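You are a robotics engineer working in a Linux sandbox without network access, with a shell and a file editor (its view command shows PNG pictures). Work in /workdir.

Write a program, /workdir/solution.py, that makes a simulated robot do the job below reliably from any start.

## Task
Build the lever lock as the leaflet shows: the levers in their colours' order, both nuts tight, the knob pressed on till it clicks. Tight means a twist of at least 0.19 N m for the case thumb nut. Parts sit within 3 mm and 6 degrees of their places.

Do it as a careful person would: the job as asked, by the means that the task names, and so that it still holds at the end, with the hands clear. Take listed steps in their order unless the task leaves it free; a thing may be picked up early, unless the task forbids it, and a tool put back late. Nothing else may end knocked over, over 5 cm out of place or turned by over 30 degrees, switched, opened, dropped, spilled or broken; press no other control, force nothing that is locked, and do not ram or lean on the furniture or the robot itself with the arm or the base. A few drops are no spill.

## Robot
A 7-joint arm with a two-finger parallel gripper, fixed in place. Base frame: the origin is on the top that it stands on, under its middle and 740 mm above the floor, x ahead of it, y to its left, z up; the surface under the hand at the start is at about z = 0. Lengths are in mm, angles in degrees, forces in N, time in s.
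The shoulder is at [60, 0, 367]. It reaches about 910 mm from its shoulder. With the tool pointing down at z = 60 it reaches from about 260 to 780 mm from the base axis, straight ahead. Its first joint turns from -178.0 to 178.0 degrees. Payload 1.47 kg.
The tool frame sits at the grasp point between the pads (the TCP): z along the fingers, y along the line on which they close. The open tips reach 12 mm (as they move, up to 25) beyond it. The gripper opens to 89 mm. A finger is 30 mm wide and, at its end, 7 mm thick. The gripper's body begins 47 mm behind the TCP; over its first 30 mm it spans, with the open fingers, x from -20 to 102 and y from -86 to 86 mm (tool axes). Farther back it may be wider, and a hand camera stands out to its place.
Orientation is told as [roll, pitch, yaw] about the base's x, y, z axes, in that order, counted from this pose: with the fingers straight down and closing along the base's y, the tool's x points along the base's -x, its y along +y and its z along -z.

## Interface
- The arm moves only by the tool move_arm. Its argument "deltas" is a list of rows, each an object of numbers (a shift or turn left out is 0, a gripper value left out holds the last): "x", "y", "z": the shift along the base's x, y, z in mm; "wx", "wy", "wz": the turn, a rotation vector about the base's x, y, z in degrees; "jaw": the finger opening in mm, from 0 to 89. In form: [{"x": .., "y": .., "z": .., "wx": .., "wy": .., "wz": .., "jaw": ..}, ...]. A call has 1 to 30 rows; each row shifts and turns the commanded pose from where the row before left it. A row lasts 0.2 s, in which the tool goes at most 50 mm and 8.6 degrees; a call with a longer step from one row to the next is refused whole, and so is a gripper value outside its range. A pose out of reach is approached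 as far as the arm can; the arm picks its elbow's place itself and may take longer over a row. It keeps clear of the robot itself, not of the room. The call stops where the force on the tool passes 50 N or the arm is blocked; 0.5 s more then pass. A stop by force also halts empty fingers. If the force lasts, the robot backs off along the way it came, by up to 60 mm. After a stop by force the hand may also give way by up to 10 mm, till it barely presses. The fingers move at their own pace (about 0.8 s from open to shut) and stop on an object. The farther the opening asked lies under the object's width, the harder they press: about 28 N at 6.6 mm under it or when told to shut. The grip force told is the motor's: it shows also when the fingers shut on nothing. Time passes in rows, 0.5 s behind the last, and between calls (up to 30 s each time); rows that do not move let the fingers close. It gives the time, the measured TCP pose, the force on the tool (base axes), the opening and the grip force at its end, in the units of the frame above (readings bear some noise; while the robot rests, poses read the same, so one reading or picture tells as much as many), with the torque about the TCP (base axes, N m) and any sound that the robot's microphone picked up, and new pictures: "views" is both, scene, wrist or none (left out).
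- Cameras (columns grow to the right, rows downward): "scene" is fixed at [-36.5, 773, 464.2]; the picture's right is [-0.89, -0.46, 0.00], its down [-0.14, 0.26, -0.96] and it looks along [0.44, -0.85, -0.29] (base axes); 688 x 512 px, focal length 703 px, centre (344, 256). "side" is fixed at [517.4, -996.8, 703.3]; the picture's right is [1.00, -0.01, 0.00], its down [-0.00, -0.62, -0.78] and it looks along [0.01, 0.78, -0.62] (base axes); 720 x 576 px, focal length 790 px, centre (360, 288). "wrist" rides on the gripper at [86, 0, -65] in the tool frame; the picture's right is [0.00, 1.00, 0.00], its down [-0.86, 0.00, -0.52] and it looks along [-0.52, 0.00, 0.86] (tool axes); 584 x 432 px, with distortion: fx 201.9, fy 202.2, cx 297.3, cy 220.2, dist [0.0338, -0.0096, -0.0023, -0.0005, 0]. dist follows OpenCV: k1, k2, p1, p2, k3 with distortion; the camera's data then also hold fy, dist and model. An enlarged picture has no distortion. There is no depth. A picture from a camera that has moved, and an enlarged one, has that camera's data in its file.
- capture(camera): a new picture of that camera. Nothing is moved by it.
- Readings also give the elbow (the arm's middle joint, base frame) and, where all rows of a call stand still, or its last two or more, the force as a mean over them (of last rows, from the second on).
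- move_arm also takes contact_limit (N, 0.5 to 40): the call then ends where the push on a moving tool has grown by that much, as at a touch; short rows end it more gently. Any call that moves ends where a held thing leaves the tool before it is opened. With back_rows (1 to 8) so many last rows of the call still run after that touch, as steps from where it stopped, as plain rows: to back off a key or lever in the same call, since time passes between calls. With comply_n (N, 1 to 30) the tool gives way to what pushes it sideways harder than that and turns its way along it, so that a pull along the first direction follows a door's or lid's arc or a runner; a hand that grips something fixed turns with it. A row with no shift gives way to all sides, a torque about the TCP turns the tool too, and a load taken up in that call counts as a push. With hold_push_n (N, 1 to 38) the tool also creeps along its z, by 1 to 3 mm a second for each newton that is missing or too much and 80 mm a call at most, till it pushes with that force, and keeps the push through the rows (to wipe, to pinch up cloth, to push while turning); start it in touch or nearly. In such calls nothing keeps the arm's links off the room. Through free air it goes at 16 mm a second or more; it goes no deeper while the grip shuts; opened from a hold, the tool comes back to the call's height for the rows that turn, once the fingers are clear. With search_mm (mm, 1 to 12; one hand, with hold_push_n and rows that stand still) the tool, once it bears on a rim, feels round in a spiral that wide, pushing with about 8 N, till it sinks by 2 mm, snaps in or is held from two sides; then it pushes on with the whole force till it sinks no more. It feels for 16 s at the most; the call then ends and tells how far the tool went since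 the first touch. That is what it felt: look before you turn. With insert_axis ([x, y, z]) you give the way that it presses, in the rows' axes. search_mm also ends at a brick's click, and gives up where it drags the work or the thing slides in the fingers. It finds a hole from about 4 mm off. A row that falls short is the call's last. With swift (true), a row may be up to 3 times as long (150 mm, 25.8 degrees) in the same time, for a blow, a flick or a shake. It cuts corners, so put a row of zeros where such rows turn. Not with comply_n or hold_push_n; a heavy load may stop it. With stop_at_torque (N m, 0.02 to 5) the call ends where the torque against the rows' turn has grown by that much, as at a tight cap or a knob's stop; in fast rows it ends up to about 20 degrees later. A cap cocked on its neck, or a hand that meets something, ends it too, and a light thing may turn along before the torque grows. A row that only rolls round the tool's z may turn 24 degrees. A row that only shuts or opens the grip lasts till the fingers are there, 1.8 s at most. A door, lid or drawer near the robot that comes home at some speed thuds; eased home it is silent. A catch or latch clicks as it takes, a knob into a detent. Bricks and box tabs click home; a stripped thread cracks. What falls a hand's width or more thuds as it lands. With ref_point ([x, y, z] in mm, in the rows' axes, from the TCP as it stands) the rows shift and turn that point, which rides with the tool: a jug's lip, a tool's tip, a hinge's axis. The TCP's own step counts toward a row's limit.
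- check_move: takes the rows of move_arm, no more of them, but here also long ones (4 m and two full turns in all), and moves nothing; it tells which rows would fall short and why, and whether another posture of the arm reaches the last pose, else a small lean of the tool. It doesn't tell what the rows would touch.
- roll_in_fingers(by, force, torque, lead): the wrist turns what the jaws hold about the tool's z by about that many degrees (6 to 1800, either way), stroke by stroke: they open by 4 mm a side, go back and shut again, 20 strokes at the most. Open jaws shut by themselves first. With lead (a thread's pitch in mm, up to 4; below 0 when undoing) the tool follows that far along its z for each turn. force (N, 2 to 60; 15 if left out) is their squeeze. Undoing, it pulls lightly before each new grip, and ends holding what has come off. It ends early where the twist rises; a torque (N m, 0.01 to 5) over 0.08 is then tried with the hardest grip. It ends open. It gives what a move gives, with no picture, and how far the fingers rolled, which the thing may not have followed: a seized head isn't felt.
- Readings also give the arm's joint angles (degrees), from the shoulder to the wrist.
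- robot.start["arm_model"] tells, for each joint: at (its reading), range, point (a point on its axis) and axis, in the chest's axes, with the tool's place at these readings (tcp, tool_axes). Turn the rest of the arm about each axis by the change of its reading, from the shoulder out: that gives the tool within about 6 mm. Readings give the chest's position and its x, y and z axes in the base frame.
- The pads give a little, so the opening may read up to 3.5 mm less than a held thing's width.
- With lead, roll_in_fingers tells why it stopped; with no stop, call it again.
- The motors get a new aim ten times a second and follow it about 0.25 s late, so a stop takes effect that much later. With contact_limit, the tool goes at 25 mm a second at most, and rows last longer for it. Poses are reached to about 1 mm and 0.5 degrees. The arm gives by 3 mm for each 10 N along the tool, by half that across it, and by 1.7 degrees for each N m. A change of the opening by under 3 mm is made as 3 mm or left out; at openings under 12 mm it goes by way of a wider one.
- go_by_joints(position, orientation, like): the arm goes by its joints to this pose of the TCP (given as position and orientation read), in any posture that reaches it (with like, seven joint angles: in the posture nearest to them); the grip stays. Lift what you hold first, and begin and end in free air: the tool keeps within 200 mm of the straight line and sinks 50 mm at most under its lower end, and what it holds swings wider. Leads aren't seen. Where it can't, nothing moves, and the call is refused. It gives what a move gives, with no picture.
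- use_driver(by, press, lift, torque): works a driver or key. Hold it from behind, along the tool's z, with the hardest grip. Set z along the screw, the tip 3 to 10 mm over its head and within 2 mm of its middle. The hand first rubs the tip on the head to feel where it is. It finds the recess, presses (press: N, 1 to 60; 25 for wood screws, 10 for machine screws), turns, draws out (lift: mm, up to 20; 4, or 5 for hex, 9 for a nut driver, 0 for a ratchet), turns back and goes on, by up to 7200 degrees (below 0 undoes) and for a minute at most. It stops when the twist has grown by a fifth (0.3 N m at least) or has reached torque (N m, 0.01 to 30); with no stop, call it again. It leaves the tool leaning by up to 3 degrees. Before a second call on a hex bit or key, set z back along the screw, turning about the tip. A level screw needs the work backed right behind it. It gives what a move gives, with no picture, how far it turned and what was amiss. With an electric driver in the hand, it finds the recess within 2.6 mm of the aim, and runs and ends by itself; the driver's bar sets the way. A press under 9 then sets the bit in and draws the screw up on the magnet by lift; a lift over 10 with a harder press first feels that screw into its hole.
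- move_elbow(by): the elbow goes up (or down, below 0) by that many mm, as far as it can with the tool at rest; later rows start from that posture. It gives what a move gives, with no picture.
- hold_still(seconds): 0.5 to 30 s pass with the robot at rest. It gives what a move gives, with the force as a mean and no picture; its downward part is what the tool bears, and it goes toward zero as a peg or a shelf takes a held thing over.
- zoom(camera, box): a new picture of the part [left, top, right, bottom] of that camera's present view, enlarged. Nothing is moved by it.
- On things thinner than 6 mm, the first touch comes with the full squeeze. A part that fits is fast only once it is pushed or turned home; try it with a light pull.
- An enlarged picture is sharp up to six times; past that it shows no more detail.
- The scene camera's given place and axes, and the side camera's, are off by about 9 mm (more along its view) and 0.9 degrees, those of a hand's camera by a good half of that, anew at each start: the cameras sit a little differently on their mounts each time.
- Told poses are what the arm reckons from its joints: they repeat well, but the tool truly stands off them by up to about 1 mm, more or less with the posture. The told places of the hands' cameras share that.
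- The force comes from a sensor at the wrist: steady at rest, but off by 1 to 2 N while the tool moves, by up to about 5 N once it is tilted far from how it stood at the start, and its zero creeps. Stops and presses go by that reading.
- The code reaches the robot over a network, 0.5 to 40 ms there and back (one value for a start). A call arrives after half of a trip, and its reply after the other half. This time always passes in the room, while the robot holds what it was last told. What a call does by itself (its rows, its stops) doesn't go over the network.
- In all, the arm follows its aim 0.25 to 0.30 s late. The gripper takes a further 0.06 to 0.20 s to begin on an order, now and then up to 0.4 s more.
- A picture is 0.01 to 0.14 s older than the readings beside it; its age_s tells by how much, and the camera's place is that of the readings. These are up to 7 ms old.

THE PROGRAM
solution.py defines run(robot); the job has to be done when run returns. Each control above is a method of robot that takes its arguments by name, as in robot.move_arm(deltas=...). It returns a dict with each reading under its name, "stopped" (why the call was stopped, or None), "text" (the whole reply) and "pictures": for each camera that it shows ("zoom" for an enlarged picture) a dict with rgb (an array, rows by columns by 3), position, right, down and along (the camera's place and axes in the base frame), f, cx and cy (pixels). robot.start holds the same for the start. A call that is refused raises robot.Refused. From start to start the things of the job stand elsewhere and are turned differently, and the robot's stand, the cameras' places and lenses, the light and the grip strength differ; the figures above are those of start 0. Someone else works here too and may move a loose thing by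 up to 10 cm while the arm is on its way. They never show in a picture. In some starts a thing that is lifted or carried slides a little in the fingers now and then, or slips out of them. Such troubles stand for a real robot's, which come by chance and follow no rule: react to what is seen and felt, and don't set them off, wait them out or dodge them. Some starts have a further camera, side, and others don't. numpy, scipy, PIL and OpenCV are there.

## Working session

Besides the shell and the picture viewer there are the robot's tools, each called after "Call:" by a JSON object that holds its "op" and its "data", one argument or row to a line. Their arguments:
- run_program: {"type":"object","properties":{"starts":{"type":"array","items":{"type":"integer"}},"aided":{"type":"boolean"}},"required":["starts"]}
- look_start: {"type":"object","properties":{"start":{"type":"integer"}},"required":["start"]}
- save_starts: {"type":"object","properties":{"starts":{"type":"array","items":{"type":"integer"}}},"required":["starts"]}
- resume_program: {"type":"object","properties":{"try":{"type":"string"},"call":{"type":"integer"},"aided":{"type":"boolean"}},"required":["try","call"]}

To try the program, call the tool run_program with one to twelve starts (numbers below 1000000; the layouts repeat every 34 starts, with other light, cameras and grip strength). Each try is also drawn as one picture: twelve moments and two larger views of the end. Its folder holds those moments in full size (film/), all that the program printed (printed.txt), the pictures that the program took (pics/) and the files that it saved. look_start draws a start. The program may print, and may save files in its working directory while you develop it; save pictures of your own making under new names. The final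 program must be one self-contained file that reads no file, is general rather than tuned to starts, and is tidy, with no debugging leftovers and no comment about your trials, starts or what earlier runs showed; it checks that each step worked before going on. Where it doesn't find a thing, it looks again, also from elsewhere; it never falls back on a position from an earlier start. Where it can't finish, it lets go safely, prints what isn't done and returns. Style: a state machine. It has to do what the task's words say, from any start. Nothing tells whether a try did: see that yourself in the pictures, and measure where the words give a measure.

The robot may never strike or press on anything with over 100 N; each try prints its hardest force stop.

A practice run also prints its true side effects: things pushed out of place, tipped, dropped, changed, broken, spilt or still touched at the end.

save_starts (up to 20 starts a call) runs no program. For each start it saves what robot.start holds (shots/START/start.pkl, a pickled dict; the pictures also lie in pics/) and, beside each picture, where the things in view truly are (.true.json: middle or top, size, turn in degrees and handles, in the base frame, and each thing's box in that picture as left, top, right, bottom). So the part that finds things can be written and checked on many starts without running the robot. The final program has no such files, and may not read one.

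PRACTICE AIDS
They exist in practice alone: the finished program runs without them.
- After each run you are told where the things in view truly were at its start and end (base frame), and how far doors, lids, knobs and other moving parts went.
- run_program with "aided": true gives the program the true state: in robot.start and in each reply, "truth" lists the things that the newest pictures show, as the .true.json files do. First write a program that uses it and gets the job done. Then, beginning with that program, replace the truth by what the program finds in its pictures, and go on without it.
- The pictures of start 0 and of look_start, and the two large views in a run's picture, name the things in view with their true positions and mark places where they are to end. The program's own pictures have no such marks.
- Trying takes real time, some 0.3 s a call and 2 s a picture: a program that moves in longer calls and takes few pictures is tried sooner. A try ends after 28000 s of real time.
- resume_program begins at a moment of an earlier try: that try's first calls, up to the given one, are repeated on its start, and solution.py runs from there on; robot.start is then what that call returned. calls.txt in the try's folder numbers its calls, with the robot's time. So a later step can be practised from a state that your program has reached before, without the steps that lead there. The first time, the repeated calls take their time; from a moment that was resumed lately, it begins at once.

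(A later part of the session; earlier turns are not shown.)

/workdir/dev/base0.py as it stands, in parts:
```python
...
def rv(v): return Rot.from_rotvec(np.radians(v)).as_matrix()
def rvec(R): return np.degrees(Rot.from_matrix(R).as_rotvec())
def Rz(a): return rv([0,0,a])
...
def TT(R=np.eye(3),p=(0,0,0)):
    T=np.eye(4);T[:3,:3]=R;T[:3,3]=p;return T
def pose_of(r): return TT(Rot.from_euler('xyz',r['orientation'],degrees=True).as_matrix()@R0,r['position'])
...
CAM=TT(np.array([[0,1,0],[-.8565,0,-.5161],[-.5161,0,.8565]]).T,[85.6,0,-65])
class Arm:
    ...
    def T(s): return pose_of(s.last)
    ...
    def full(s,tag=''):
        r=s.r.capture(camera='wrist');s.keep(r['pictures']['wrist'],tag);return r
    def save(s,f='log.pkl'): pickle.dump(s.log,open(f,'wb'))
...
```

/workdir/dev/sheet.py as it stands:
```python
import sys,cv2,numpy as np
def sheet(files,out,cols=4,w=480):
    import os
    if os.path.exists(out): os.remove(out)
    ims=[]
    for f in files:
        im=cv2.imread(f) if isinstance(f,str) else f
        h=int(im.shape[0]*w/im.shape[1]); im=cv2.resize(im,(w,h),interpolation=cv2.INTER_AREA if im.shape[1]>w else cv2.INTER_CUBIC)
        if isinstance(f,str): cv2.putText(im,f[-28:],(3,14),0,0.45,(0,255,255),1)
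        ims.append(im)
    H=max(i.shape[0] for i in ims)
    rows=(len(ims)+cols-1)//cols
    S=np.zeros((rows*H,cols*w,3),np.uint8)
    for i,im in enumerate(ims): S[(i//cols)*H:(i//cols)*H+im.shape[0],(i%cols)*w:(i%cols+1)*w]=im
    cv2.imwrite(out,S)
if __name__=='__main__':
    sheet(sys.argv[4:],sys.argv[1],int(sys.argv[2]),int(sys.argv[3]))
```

View /workdir/dev/s.png

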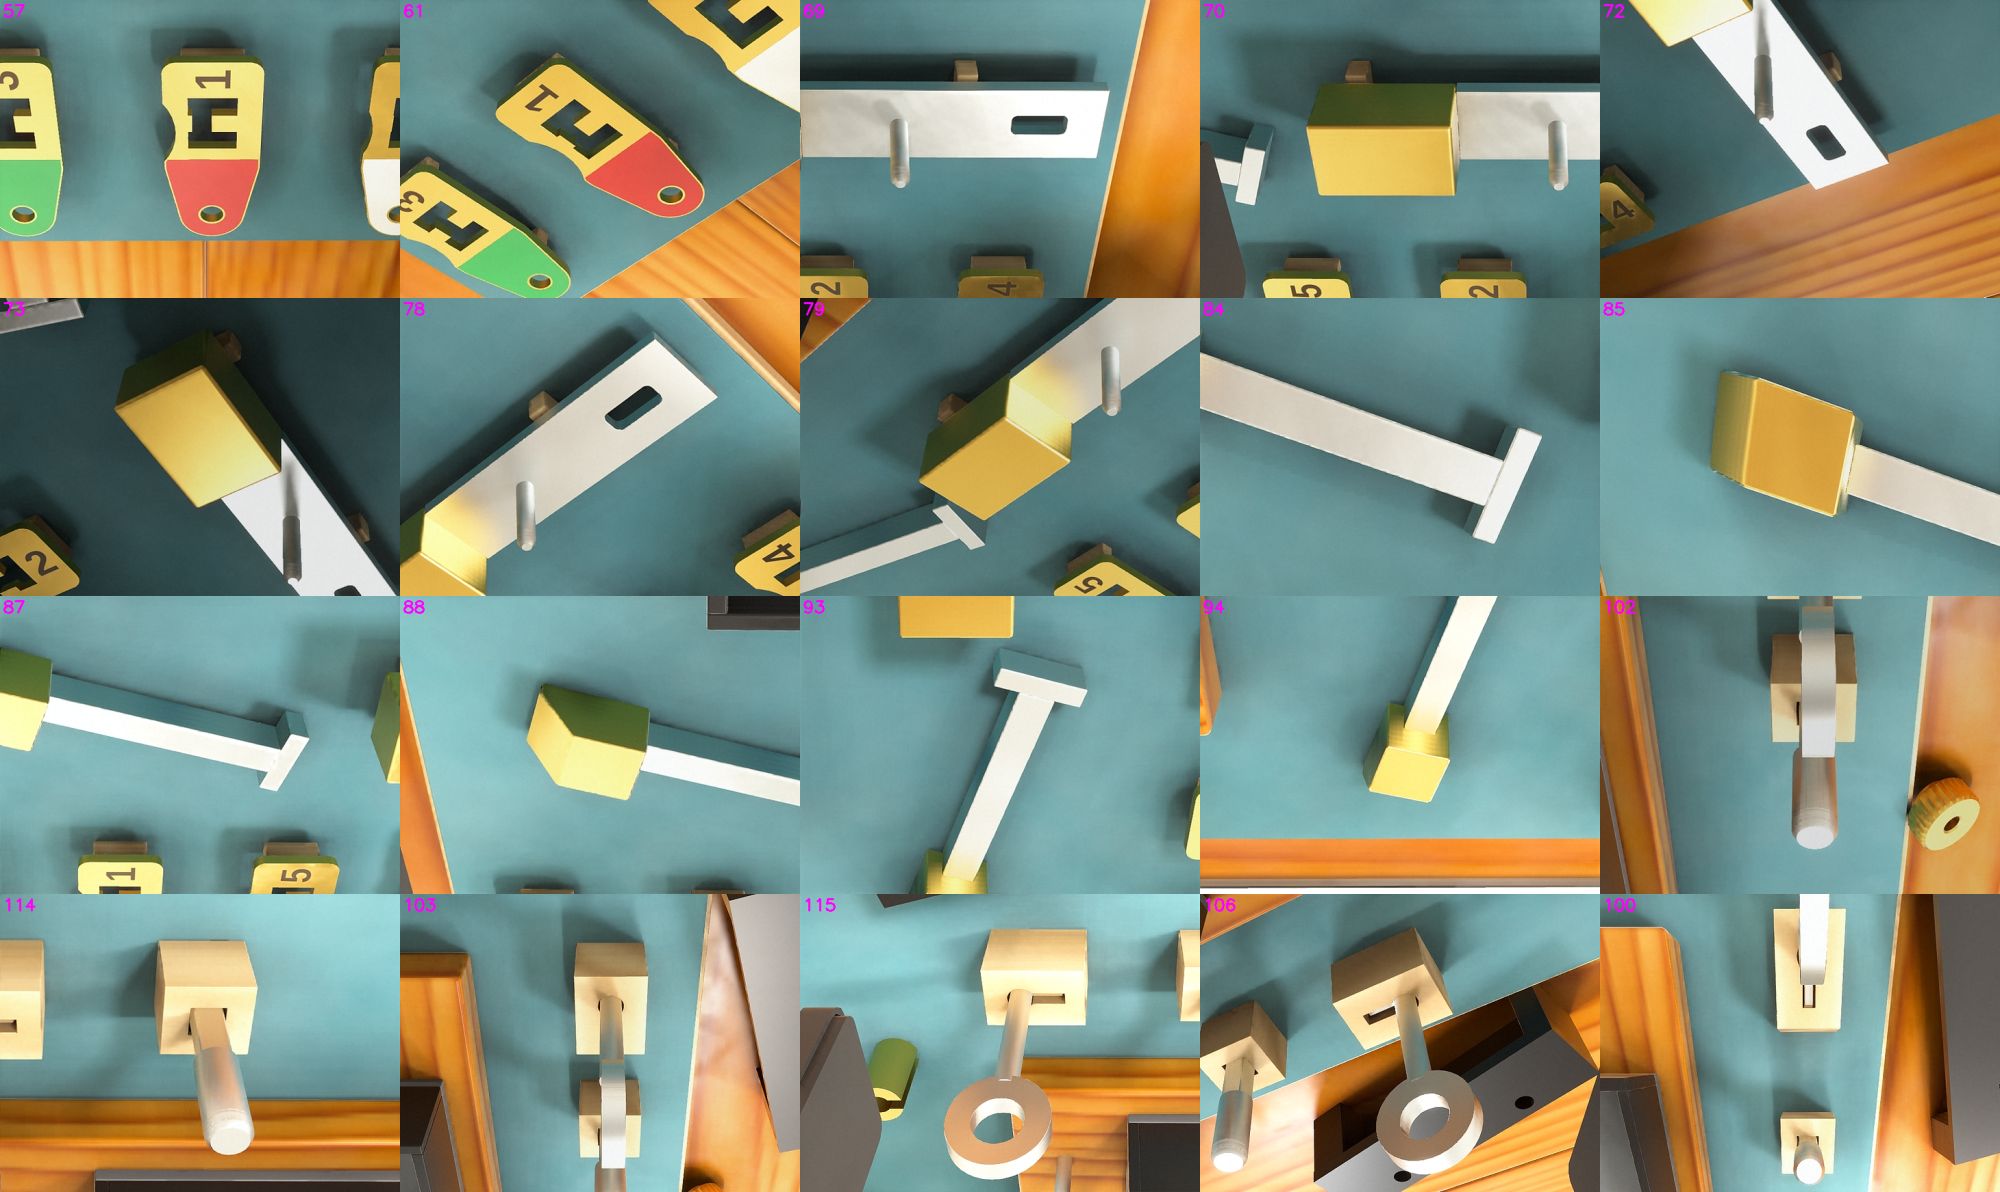

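View /workdir/dev/s2.png

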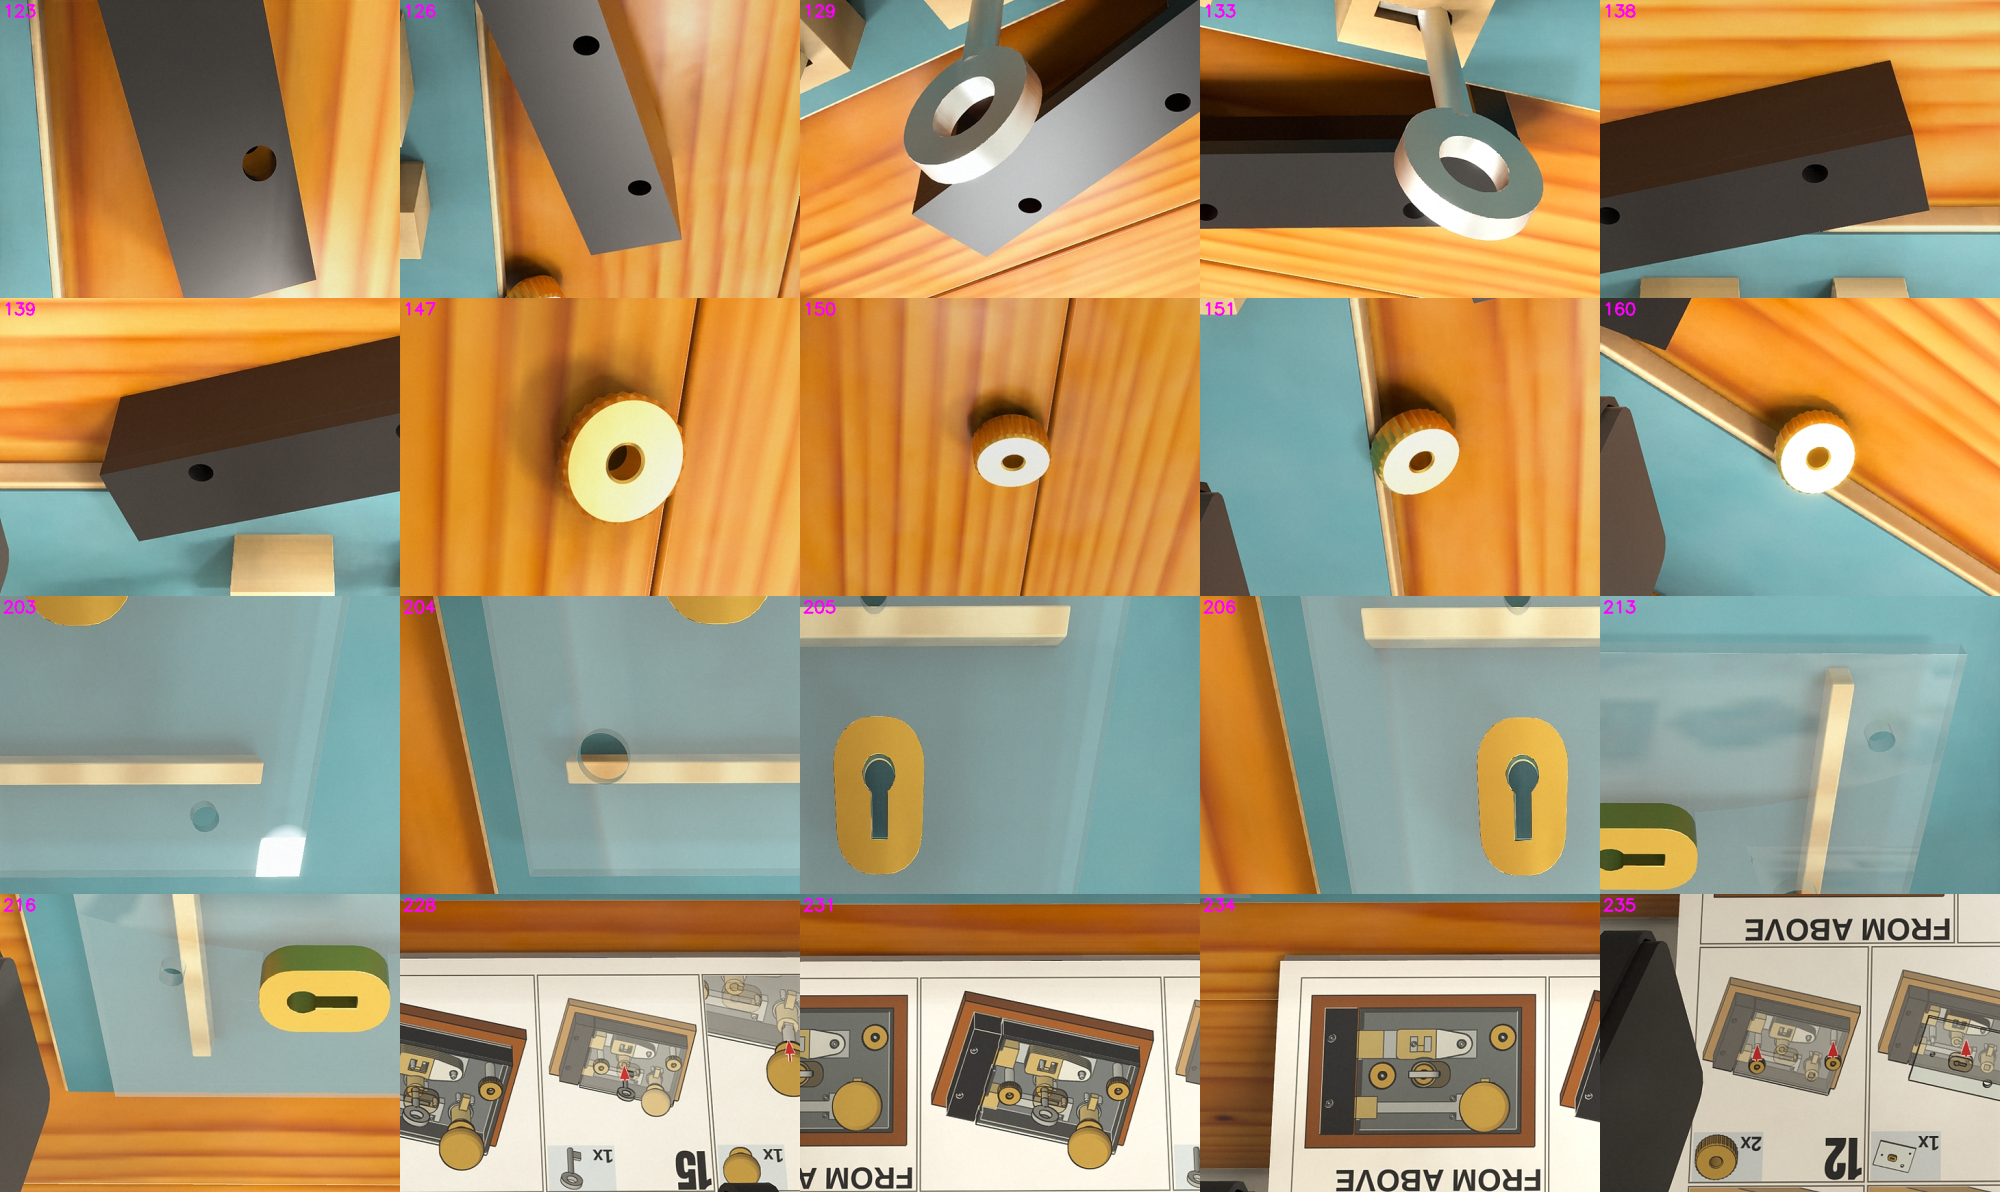

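```bash
cd /workdir/dev; cat > ba.py <<'E'
import pickle,cv2,numpy as np,sys
from base0 import *
from scipy.optimize import least_squares
from scipy.sparse import lil_matrix
run=sys.argv[1]
L=pickle.load(open(f'/workdir/runs/{run}/log.pkl','rb'))
def camT(p):
    R=np.c_[p['right'],p['down'],p['along']];U,_,V=np.linalg.svd(R);return TT(U@V,p['position'])
print('told cam in tool',np.mean([np.linalg.inv(l['T'])@camT(l['pic']) for l in L],0).round(4))
print(np.std([np.linalg.inv(l['T'])@camT(l['pic']) for l in L],0).round(4))
print([ (round(l['pic']['f'],1)) for l in L[:8]])
st=-1
for l in L:
    if l['tag']=='full' or 'dist' in l['pic']: st+=1
    l['st']=st
NS=st+1
sift=cv2.SIFT_create(600,contrastThreshold=.02)
F=[[[],[],[]] for _ in range(NS)];C=[None]*NS
for l in L:
    p=l['pic'];g=cv2.cvtColor(p['rgb'],cv2.COLOR_RGB2GRAY)
    if 'dist' not in p: continue
    C[l['st']]=camT(p)
    # rectify to a view straight down at the plane z=10
    Cc=camT(p);s=1.0;c=Cc[:3,3];X,Y=np.meshgrid(np.arange(600)*s-300+c[0],-(np.arange(600)*s-300)+c[1])
    P=(np.stack([X,Y,X*0+5],-1)-c)@Cc[:3,:3];ok=P[...,2]>20;xy=P[...,:2]/np.maximum(P[...,2:],20)
    K=np.array([[p['f'],0,p['cx']],[0,p['fy'],p['cy']],[0,0,1]])
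    x,y=xy[...,0],xy[...,1];r2=x*x+y*y;k1,k2,p1,p2,_=p['dist'];k=1+k1*r2+k2*r2*r2
    u=(x*k+2*p1*x*y+p2*(r2+2*x*x))*p['f']+p['cx']-.5;v=(y*k+p1*(r2+2*y*y)+2*p2*x*y)*p['fy']+p['cy']-.5
    ok&=(r2<2.5)&(u>3)&(u<580)&(v>3)&(v<265)
    im=cv2.remap(g,u.astype('f4'),v.astype('f4'),cv2.INTER_CUBIC)
    kp,de=sift.detectAndCompute(im,cv2.erode(ok.astype('u1'),np.ones((9,9))))
    pts=np.array([k.pt for k in kp])-.25
    Pw=np.c_[pts[:,0]*s-300+c[0],-(pts[:,1]*s-300)+c[1],np.full(len(pts),5)]
    Pc=(Pw-c)@Cc[:3,:3]
    F[l['st']]=(Pc[:,:2]/Pc[:,2:],de,Pw)
bf=cv2.BFMatcher();M=[]
for i in range(NS):
    for j in range(i):
        if np.linalg.norm(C[i][:3,3]-C[j][:3,3])>330: continue
        for m,n in bf.knnMatch(F[i][1],F[j][1],k=2):
            if m.distance<.6*n.distance and np.linalg.norm(F[i][2][m.queryIdx]-F[j][2][m.trainIdx])<60:
                M.append((i,j,*F[i][0][m.queryIdx],*F[j][0][m.trainIdx]))
M=np.array(M);print(len(M));I=M[:,0].astype(int);J=M[:,1].astype(int);C=np.array(C)
def res(x):
    D=C@TT(rv(x[3:6]),x[:3])
    a=np.einsum('nij,nj->ni',D[I,:3,:3],np.c_[M[:,2:4],np.ones(len(M))]);b=np.einsum('nij,nj->ni',D[J,:3,:3],np.c_[M[:,4:6],np.ones(len(M))])
    n=np.cross(a,b);n/=np.linalg.norm(n,axis=1)[:,None]
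    return np.einsum('ni,ni->n',n,D[I,:3,3]-D[J,:3,3])
x=np.zeros(6)
for s in (3,1,.4): r=least_squares(res,x,loss='cauchy',f_scale=s);x=r.x;print(x.round(3),np.median(abs(res(x))),np.median(abs(res(x*0))))
np.save(f'he_{run}.npy',x)
E
python3 ba.py 006_start17
```

```text
told cam in tool [[-1.00000e-03 -8.55900e-01 -5.17200e-01  8.59164e+01]
 [ 1.00000e+00 -5.00000e-04 -1.10000e-03  8.85000e-02]
 [ 7.00000e-04 -5.17200e-01  8.55900e-01 -6.51020e+01]
 [ 0.00000e+00  0.00000e+00  0.00000e+00  1.00000e+00]]
[[6.000e-04 5.000e-04 9.000e-04 4.945e-01]
 [0.000e+00 6.000e-04 1.000e-03 6.522e-01]
 [1.000e-03 9.000e-04 5.000e-04 1.499e-01]
 [0.000e+00 0.000e+00 0.000e+00 0.000e+00]]
[201.9, 1067.9, 1068.6, 871.7, 879.2, 674.6, 675.9, 201.9]
5100
[-3.457 -1.621 -3.023 -0.338 -0.033 -0.124] 0.28106575464342143 2.6850999837241254
[-3.42  -1.595 -3.034 -0.332 -0.041 -0.128] 0.2803412901888285 2.6850999837241254
[-3.403 -1.562 -3.031 -0.324 -0.045 -0.127] 0.28073299299729015 2.6850999837241254
```

```bash
cd /workdir/dev; cat > meas.py <<'E'
import pickle,cv2,numpy as np,sys
from base0 import *
from sheet import sheet
def camT(p):
    R=np.c_[p['right'],p['down'],p['along']];U,_,V=np.linalg.svd(R);return TT(U@V,p['position'])
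def load(run): return pickle.load(open(f'/workdir/runs/{run}/log.pkl','rb'))
E
python3 - <<'E'
from meas import *
L=load('006_start17')
for i,l in enumerate(L):
    if l['tag']=='full' and (i<60 or i>200):
        D=np.linalg.inv(l['T'])@camT(l['pic']);print(i,D[:3,3].round(2),rvec(CAM[:3,:3].T@D[:3,:3]).round(2),(camT(l['pic'])[:3,3]-(l['T']@[86,0,-65,1])[:3]).round(2),l['T'][:3,3],l['q'])
E
```

```text
0 [ 85.63  -0.48 -65.1 ] [-0.01 -0.11 -0.02] [0.08 0.6  0.1 ] [399.1 -95.  130.2] [-22.1, 2.4, 6.3, 153.4, -0.4, 24.1, 29.6]
7 [ 85.57  -0.44 -65.1 ] [-0.01 -0.11 -0.  ] [0.01 0.62 0.1 ] [ 508.9 -205.2  129.8] [-26.4, 22.7, 1.9, 123.3, -1.9, 33.9, 22.0]
14 [ 86.55  -1.09 -65.25] [-0.04  0.01  0.08] [0.25 1.2  0.25] [ 526.1 -137.3  129.7] [-30.2, 22.2, 13.7, 125.0, -9.5, 33.6, -24.3]
21 [ 86.83  -0.31 -65.2 ] [0.03 0.   0.06] [0.15 0.88 0.2 ] [493.6 -95.6 130.6] [-38.9, 17.5, 25.5, 133.9, -14.8, 31.2, -61.8]
28 [ 85.36   0.33 -65.45] [-0.05 -0.14  0.02] [-0.34  0.64  0.45] [ 458.8 -225.3  129.7] [-27.6, 17.7, -1.9, 131.3, 1.7, 31.0, 58.9]
35 [ 85.65   0.79 -65.  ] [-0.15 -0.05 -0.02] [-0.31  0.81  0.  ] [ 410.4 -204.6  129.8] [-19.4, 10.6, -10.4, 142.3, 3.8, 27.5, 102.4]
42 [ 85.79   0.82 -65.  ] [-0.12 -0.07  0.06] [-0.43  0.73  0.  ] [519.4 -94.4 129.8] [-9.7, 19.3, -1.9, 128.7, 1.0, 32.3, 122.8]
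49 [ 86.25   1.05 -65.11] [-0.12 -0.04  0.02] [-0.34  1.02  0.1 ] [ 389.9 -161.6  130.2] [-12.2, 4.7, -13.5, 150.7, 2.8, 24.4, 147.0]
56 [ 85.73  -0.46 -65.45] [-0.   -0.09  0.05] [0.13 0.52 0.45] [367.1  12.  129.8] [7.1, -4.7, -5.2, 162.0, -1.1, 22.8, 48.2]
202 [ 85.52  -0.66 -64.95] [-0.04 -0.08  0.  ] [ 0.13  0.81 -0.05] [ 601.5 -199.8  129.8] [-2.8, 37.2, -19.9, 101.5, 17.2, 44.3, 14.0]
207 [ 85.57   0.4  -65.3 ] [-0.06 -0.05  0.04] [-0.4   0.43  0.3 ] [ 663.2 -342.2  129.6] [-16.2, 62.5, -25.6, 57.6, 25.2, 64.8, 49.7]
212 [ 85.74   0.37 -65.05] [-0.13 -0.04  0.  ] [-0.08  0.44  0.05] [ 604.8 -318.6  130.1] [-3.8, 51.6, -36.2, 83.8, 33.9, 55.8, 85.8]
217 [ 86.03   0.77 -64.75] [-0.14 -0.04  0.07] [-0.56  0.52 -0.25] [ 724.  -198.9  130.4] [0.1, 64.2, -32.9, 57.5, 32.2, 66.3, 105.3]
222 [ 86.35   1.2  -65.15] [-0.11 -0.05  0.02] [-0.45  1.16  0.15] [ 581.  -267.8  130.2] [9.1, 47.4, -44.4, 97.1, 40.3, 52.9, 123.5]
```

```bash
cd /workdir/dev; cat >> ba.py <<'E'
C0=C.copy();C1=np.array([l['T']@TT(rv([0,0,0])@np.array([[0,1,0],[-.8562,0,-.5167],[-.5167,0,.8562]]).T,[86,0,-65]) for l in L if 'dist' in l['pic']])
for lam in (-1,-.5,0,.5,1,1.5,2):
    C=C0.copy();C[:,:3,3]=C0[:,:3,3]+lam*(C1[:,:3,3]-C0[:,:3,3])
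    r=least_squares(res,x,loss='cauchy',f_scale=.4);print(lam,r.x.round(2),r.cost,np.median(abs(res(r.x))))
C=C1;r=least_squares(res,x,loss='cauchy',f_scale=.4);print('tool',r.x.round(2),r.cost,np.median(abs(res(r.x))))
E
python3 ba.py 006_start17 | tail -8; python3 - <<'E'
from meas import *
for s in range(0,12):
    d=pickle.load(open(f'/workdir/shots/{s}/start.pkl','rb'));T=pose_of(d);C=camT(d['pictures']['wrist'])
    print(s,(C[:3,3]-(T@[86,0,-65,1])[:3]).round(2),rvec(CAM[:3,:3].T@(np.linalg.inv(T)@C)[:3,:3]).round(2),d['pictures']['wrist']['dist'],d['pictures']['wrist']['cx'])
E
```

```text
-1 [-3.41 -1.19 -3.19 -0.34 -0.04 -0.14] 704.8451318561124 0.40020344032187616
-0.5 [-3.41 -1.36 -3.12 -0.33 -0.04 -0.13] 666.6032474289117 0.3322327663126661
0 [-3.4  -1.56 -3.03 -0.32 -0.05 -0.13] 639.1740731878651 0.28073117565083905
0.5 [-3.4  -1.8  -2.9  -0.32 -0.04 -0.13] 630.3306534362794 0.2617887983184157
1 [-3.4  -2.05 -2.74 -0.31 -0.04 -0.12] 643.822084427471 0.29082638384448245
1.5 [-3.39 -2.29 -2.58 -0.31 -0.04 -0.12] 674.7594363941622 0.3579511832304014
2 [-3.4  -2.51 -2.45 -0.3  -0.04 -0.11] 715.2339466040039 0.43052343350301037
tool [-3.4  -2.11 -2.74 -0.36 -0.06 -0.11] 638.7787756090905 0.2741118981208963
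0 [0.4 0.1 0. ] [-0.    0.05  0.07] [ 0.0338 -0.0096 -0.0023 -0.0005  0.    ] 297.3
1 [-1.    0.56  0.2 ] [-0.11 -0.02  0.  ] [ 0.0338 -0.0096 -0.0023 -0.0005  0.    ] 297.3
2 [-0.8 -0.8 -0.1] [-0.17  0.06  0.07] [ 0.0338 -0.0096 -0.0023 -0.0005  0.    ] 297.3
3 [-1.2  0.5  0. ] [-0.01 -0.02  0.13] [ 0.0338 -0.0096 -0.0023 -0.0005  0.    ] 297.3
4 [-1.   0.5  0.1] [-0.05 -0.02  0.05] [ 0.0338 -0.0096 -0.0023 -0.0005  0.    ] 297.3
5 [-0.8 -0.6  0.1] [-0.01 -0.05  0.05] [ 0.0338 -0.0096 -0.0023 -0.0005  0.    ] 297.3
6 [0.3  0.95 0.3 ] [ 0.02 -0.01  0.12] [ 0.0338 -0.0096 -0.0023 -0.0005  0.    ] 297.3
7 [0.3 0.5 0. ] [-0.01 -0.01 -0.1 ] [ 0.0338 -0.0096 -0.0023 -0.0005  0.    ] 297.3
8 [-0.19 -0.9   0.35] [-0.   -0.13 -0.08] [ 0.0338 -0.0096 -0.0023 -0.0005  0.    ] 297.3
9 [-0.79  0.4   0.15] [-0.05 -0.   -0.01] [ 0.0338 -0.0096 -0.0023 -0.0005  0.    ] 297.3
10 [-0.7   0.85  0.2 ] [-0.03 -0.04  0.12] [ 0.0338 -0.0096 -0.0023 -0.0005  0.    ] 297.3
11 [ 0.6  -0.11  0.1 ] [-0.16  0.03 -0.07] [ 0.0338 -0.0096 -0.0023 -0.0005  0.    ] 297.3
```

```bash
cd /workdir/dev; cat >> meas.py <<'E'
NOM=TT(np.array([[0,1,0],[-.8562,0,-.5167],[-.5167,0,.8562]]).T,[86,0,-65])
def calibrated(run,he,M):
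    L=load(run);st=-1
    for l in L:
        if 'dist' in l['pic']: st+=1
        l['st']=st;C=camT(l['pic']);C[:3,3]=(C[:3,3]+(l['T']@NOM)[:3,3])/2
        l['C']=np.linalg.inv(M)@C@TT(rv(he[3:]),he[:3])
    return L
def ortho(L,ids,O,a,b,ra,rb,s=6,grid=10):
    """picture of the plane O+x a+y b"""
    X,Y=np.meshgrid(np.arange(ra[0],ra[1],1/s),np.arange(rb[1],rb[0],-1/s))
    Pw=np.array(O)+X[...,None]*np.array(a)+Y[...,None]*np.array(b);out=np.zeros(X.shape+(3,),'u1')
    for i in ids:
        p=L[i]['pic'];C=L[i]['C'];P=(Pw-C[:3,3])@C[:3,:3];x,y=P[...,0]/P[...,2],P[...,1]/P[...,2]
        if 'dist' in p:
            r2=x*x+y*y;k1,k2,p1,p2,_=p['dist'];k=1+k1*r2+k2*r2*r2;x,y=x*k+2*p1*x*y+p2*(r2+2*x*x),y*k+p1*(r2+2*y*y)+2*p2*x*y
        u=x*p['f']+p['cx']-.5;v=y*p.get('fy',p['f'])+p['cy']-.5;H,W=p['rgb'].shape[:2]
        ok=(u>0)&(u<W-1)&(v>0)&(v<H-1)&(P[...,2]>0)
        out[ok]=cv2.remap(p['rgb'][...,::-1],u.astype('f4'),v.astype('f4'),cv2.INTER_LINEAR)[ok]
    g=out.copy()
    for x in range(int(np.ceil(ra[0]/grid))*grid,int(ra[1]),grid):
        cv2.line(g,(int((x-ra[0])*s),0),(int((x-ra[0])*s),9999),(255,0,255),1)
    for y in range(int(np.ceil(rb[0]/grid))*grid,int(rb[1]),grid):
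        cv2.line(g,(0,int((rb[1]-y)*s)),(9999,int((rb[1]-y)*s)),(255,0,255),1)
    out=cv2.addWeighted(out,.7,g,.3,0)
    for x in range(int(np.ceil(ra[0]/grid))*grid,int(ra[1]),grid): cv2.putText(out,str(x),(int((x-ra[0])*s)+1,10),0,.36,(0,0,255),1)
    for y in range(int(np.ceil(rb[0]/grid))*grid,int(rb[1]),grid): cv2.putText(out,str(y),(0,int((rb[1]-y)*s)-2),0,.36,(0,0,255),1)
    cv2.putText(out,f'{ids[-1]} c={C[:3,3].round().tolist()} O={O}',(30,26),0,.45,(255,0,0),1)
    return out
def tile(rows,out='s.png'):
    R=[]
    for r in rows:
        H=max(i.shape[0] for i in r);R.append(np.hstack([np.pad(i,((0,H-i.shape[0]),(0,3),(0,0))) for i in r]))
    W=max(i.shape[1] for i in R);cv2.imwrite(out,np.vstack([np.pad(i,((0,3),(0,W-i.shape[1]),(0,0))) for i in R]))
EX,EY,EZ=np.eye(3)
def L17(): return calibrated('006_start17',np.array([-3.4,-1.8,-2.9,-.33,-.045,-.12]),TT(Rz(-45),[392.2,-258.1,0]))
E
python3 - <<'E'
from meas import *
L=L17()
tile([[ortho(L,list(range(a,a+7)),[0,0,30],EX,EY,(-140,90),(40,200),4.2) for a in r] for r in ((0,35),(7,21))])
E
```

```text
(no output)
```

View /workdir/dev/s.png

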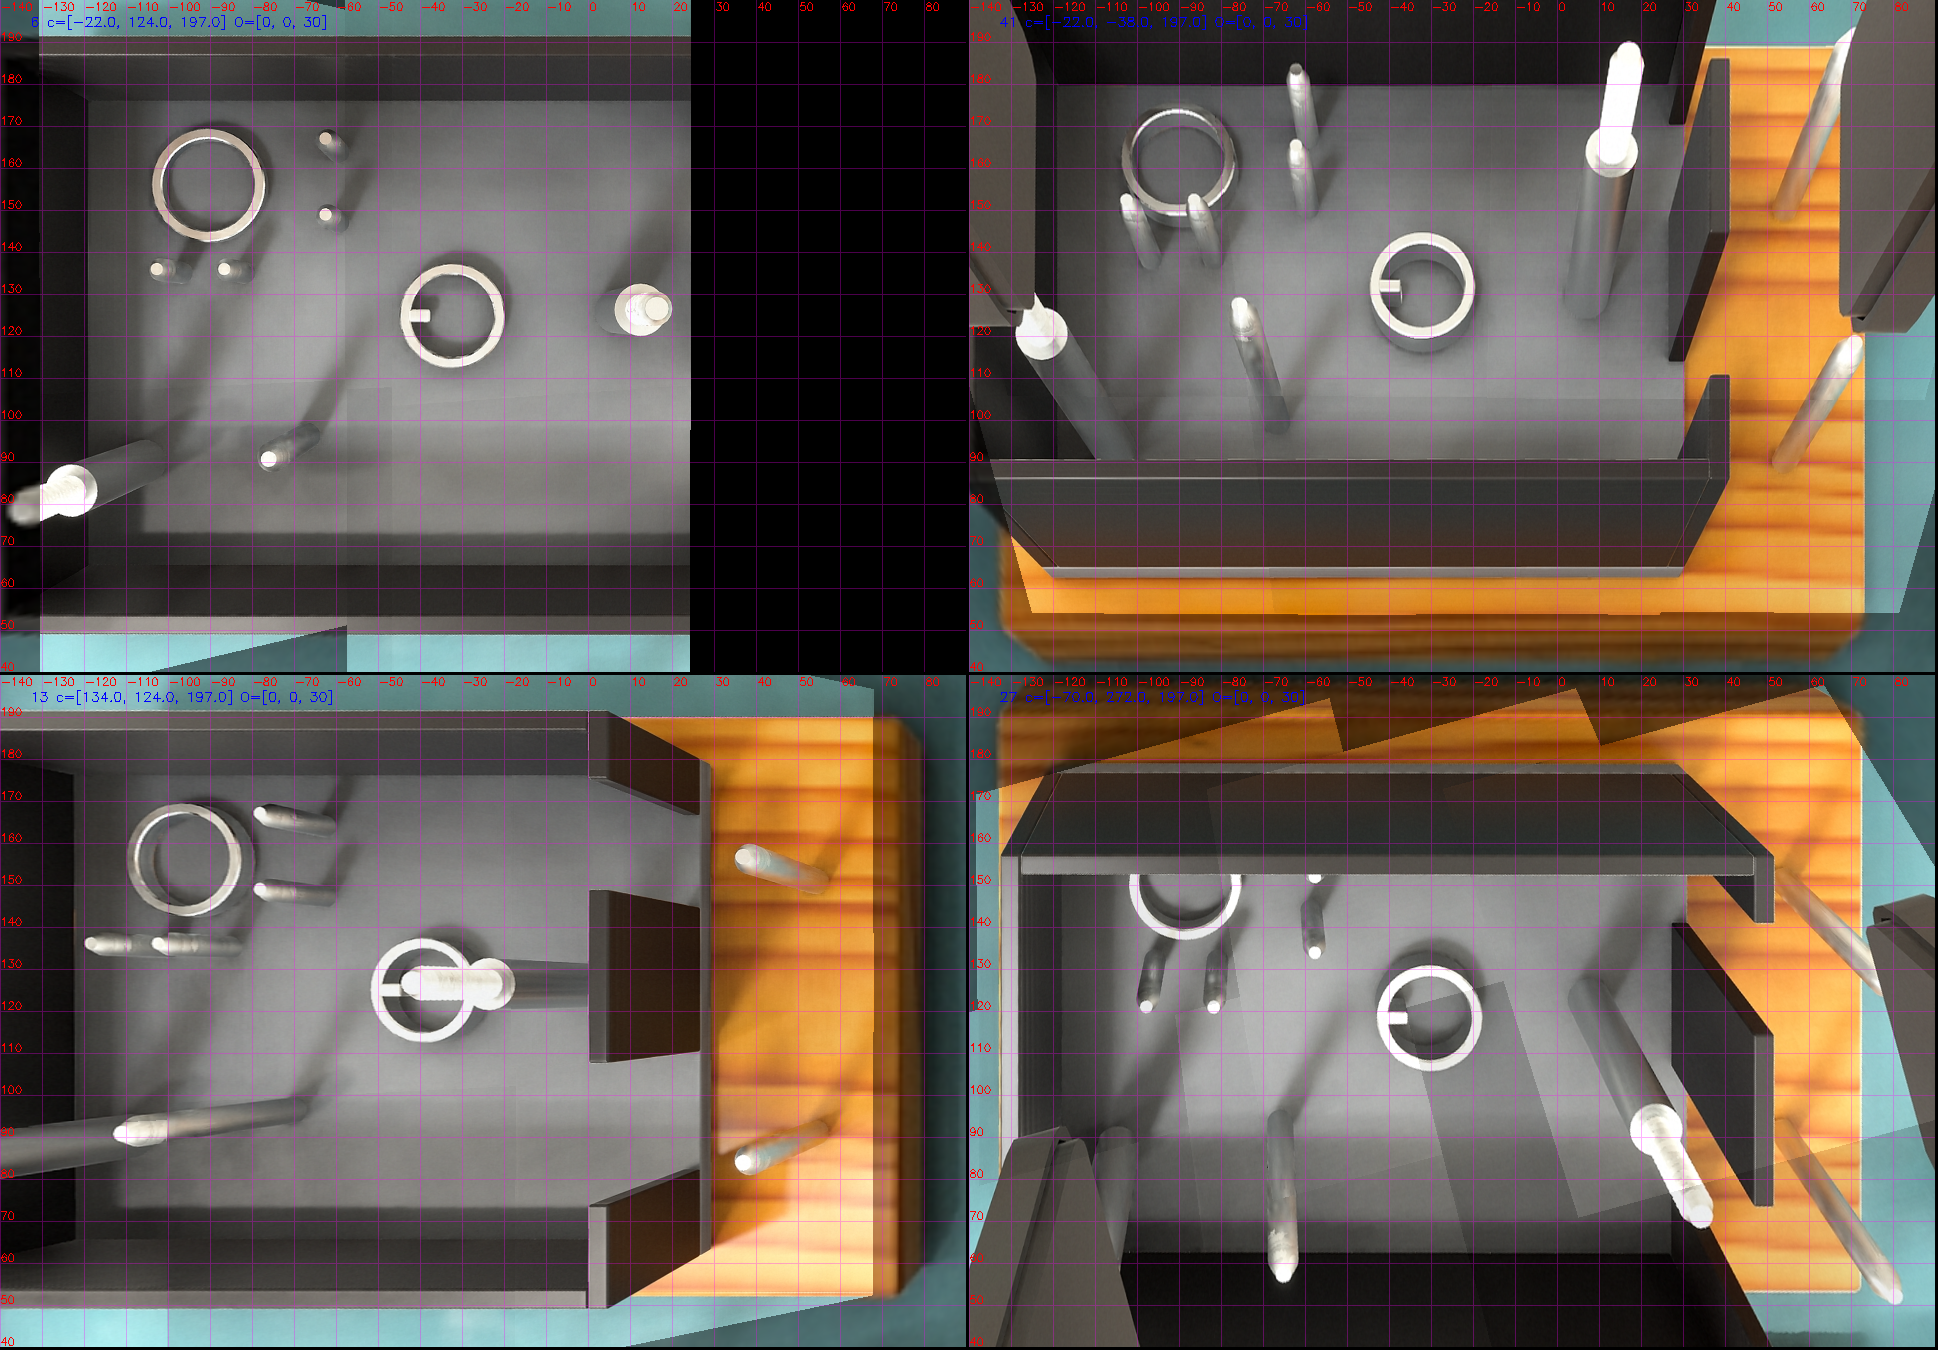

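```bash
cd /workdir/dev; python3 - <<'E'
from meas import *
L=L17()
cs=dict(A=L[6]['C'][:3,3],B=L[41]['C'][:3,3],C=L[13]['C'][:3,3],D=L[27]['C'][:3,3]);off=dict(A=(0,0),B=(969,0),C=(0,675),D=(969,675))
def tri(n,**k):
    A=0;b=0
    for key,(x,y) in k.items():
        p=np.array([-140+(x-off[key][0])/4.2,200-(y-off[key][1])/4.2,30]);d=p-cs[key];d/=np.linalg.norm(d);Q=np.eye(3)-np.outer(d,d);A=A+Q;b=b+Q@p
    print(n,np.linalg.solve(A,b).round(1))
tri('fring',A=(209,185),B=(1178,160),C=(184,860))
tri('cring',A=(452,316),B=(1422,285),C=(423,990),D=(1429,1018))
tri('g1',A=(325,138),B=(1296,69),C=(260,813))
tri('g2',A=(325,214),B=(1296,146),C=(260,889),D=(1315,953))
tri('f1',A=(156,269),B=(1128,199),C=(91,943),D=(1146,1007))
tri('f2',A=(224,269),B=(1195,199),C=(159,943),D=(1213,1007))
tri('pivot',A=(268,459),B=(1240,304),C=(121,1133),D=(1283,1274))
tri('post1',A=(641,309),B=(1612,151),C=(488,984),D=(1656,1129))
tri('post1t',A=(656,308),B=(1629,53),C=(413,983),D=(1701,1217))
tri('post2',A=(71,491),B=(1041,333))
tri('kp2',B=(1855,343),C=(743,1162),D=(1895,1297))
tri('w++',C=(608,711),D=(1773,857));tri('w+-',B=(1729,479),C=(608,1308))
tri('m1',B=(1729,59),C=(608,891),D=(1773,1035));tri('m2',B=(1729,235),C=(608,1061),D=(1773,1205))
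tri('e1',C=(608,777),D=(1773,922));tri('e2',C=(608,1207),B=(1729,375))
tri('wood',D=(1861,1291),C=(873,1296));tri('wood',B=(1864,48),C=(873,717))
tri('floor',C=(700,907),B=(1669,186),D=(1672,923));tri('floor',C=(710,1250),B=(1680,576))
tile([[ortho(L,[56,57,58,59],[0,0,22],EX,EY,(-345,-255),(95,250),5,10),ortho(L,[60,61,62,63],[0,0,22],EX,EY,(-345,-255),(95,250),5),ortho(L,[68,69,70],[0,0,24],EX,EY,(-230,-160),(-35,120),5),ortho(L,[77,78,79],[0,0,24],EX,EY,(-230,-160),(-35,120),5),ortho(L,[77,78,79],[-195,0,0],EY,EZ,(-35,110),(0,60),3)],
[ortho(L,[83,84,85],[-201,175,21],Rz(73)@EX,Rz(73)@EY,(-65,65),(-25,25),5),ortho(L,[86,87,88],[-201,175,21],Rz(73)@EX,Rz(73)@EY,(-65,65),(-25,25),5),ortho(L,[86,87,88],np.array([-201,175,0])+Rz(73)@[0,-9,0],Rz(73)@EX,EZ,(-65,65),(0,50),5)]])
E
```

```text
fring [-87.8 154.8  36. ]
cring [-31.9 124.8  37.1]
g1 [-58.6 163.1  45.4]
g2 [-58.7 146.7  45.3]
f1 [-95.1 135.   45.4]
f2 [-80.6 135.   45.4]
pivot [-66.   97.   60.8]
post1 [  6.1 125.9  61.5]
post1t [  6.  125.8  75.4]
post2 [-103.9   90.7   61.5]
kp2 [54.1 90.8 59.5]
w++ [ 28.8 178.5  61.3]
w+- [29.  63.  61.1]
m1 [ 28.9 143.9  61.2]
m2 [ 29.  110.7  60.9]
e1 [ 28.8 165.9  61.2]
e2 [29.  82.8 61.3]
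wood [70.  54.7 32.7]
wood [ 70.7 187.1  33. ]
floor [ 25.9 145.6  34.9]
floor [29.2 63.  30. ]
```

View /workdir/dev/s.png

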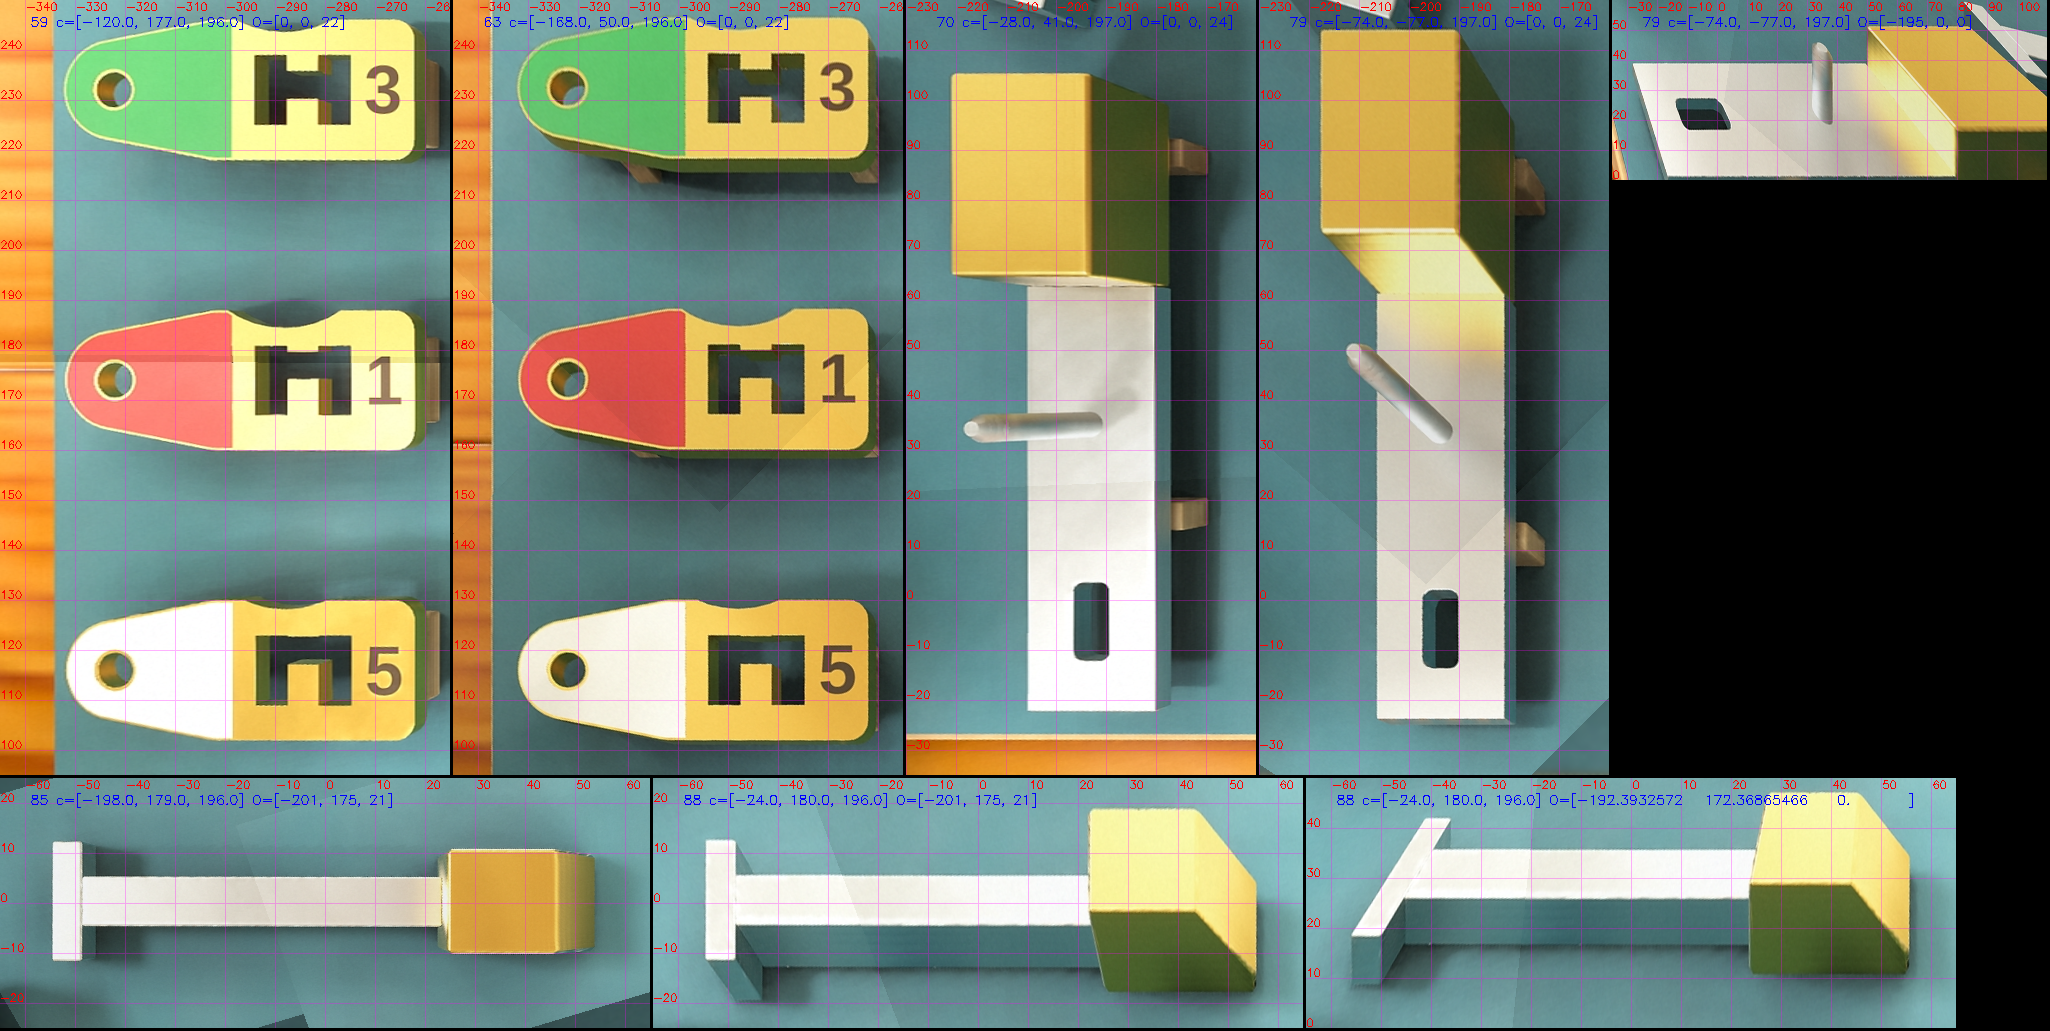

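```bash
cd /workdir/dev; python3 - <<'E'
from meas import *
im=cv2.imread('../runs/006_start17/film.png');print(im.shape)
H=im.shape[0];cv2.imwrite('s2.png',im[int(H*.55):])
L=L17()
K=np.array([53,-66,0.]);kx,ky=Rz(-74)@EX,Rz(-74)@EY
tile([[ortho(L,[202,203,204,205,206],[0,0,23],EX,EY,(110,275),(125,255),4.4),ortho(L,[212,213,214,215,216],[0,0,34],EX,EY,(160,240),(165,230),6),ortho(L,[113,114,115],[0,0,0],EX,EZ,(-25,95),(0,105),5.5)],
[ortho(L,[122,123,124],K+[0,0,32],ky,-kx,(-65,65),(-35,25),4.4),ortho(L,[131,132,133],K-15*kx,ky,EZ,(-65,65),(-10,50),4.4),ortho(L,[190,191,192,193],[0,65,0],EX,EZ,(210,270),(0,75),5),ortho(L,[174,175,176],[175,0,0],EY,EZ,(10,65),(0,55),7)],
[ortho(L,[170,171],[121,50,35],EX,EY,(-15,15),(-15,15),9,5),ortho(L,[170,172],[175,45,38],EX,EY,(-15,15),(-21,21),7,5),ortho(L,[146,147],[-118,-131,13],EX,EY,(-17,17),(-17,17),9,5),ortho(L,[149,150],[-118,-131,0],EY,EZ,(-17,17),(-12,28),7,5),ortho(L,[98,99,100],[0,0,31],EX,EY,(-18,88),(-18,18),7,5)]])
E
```

```text
(1000, 1280, 3)
```

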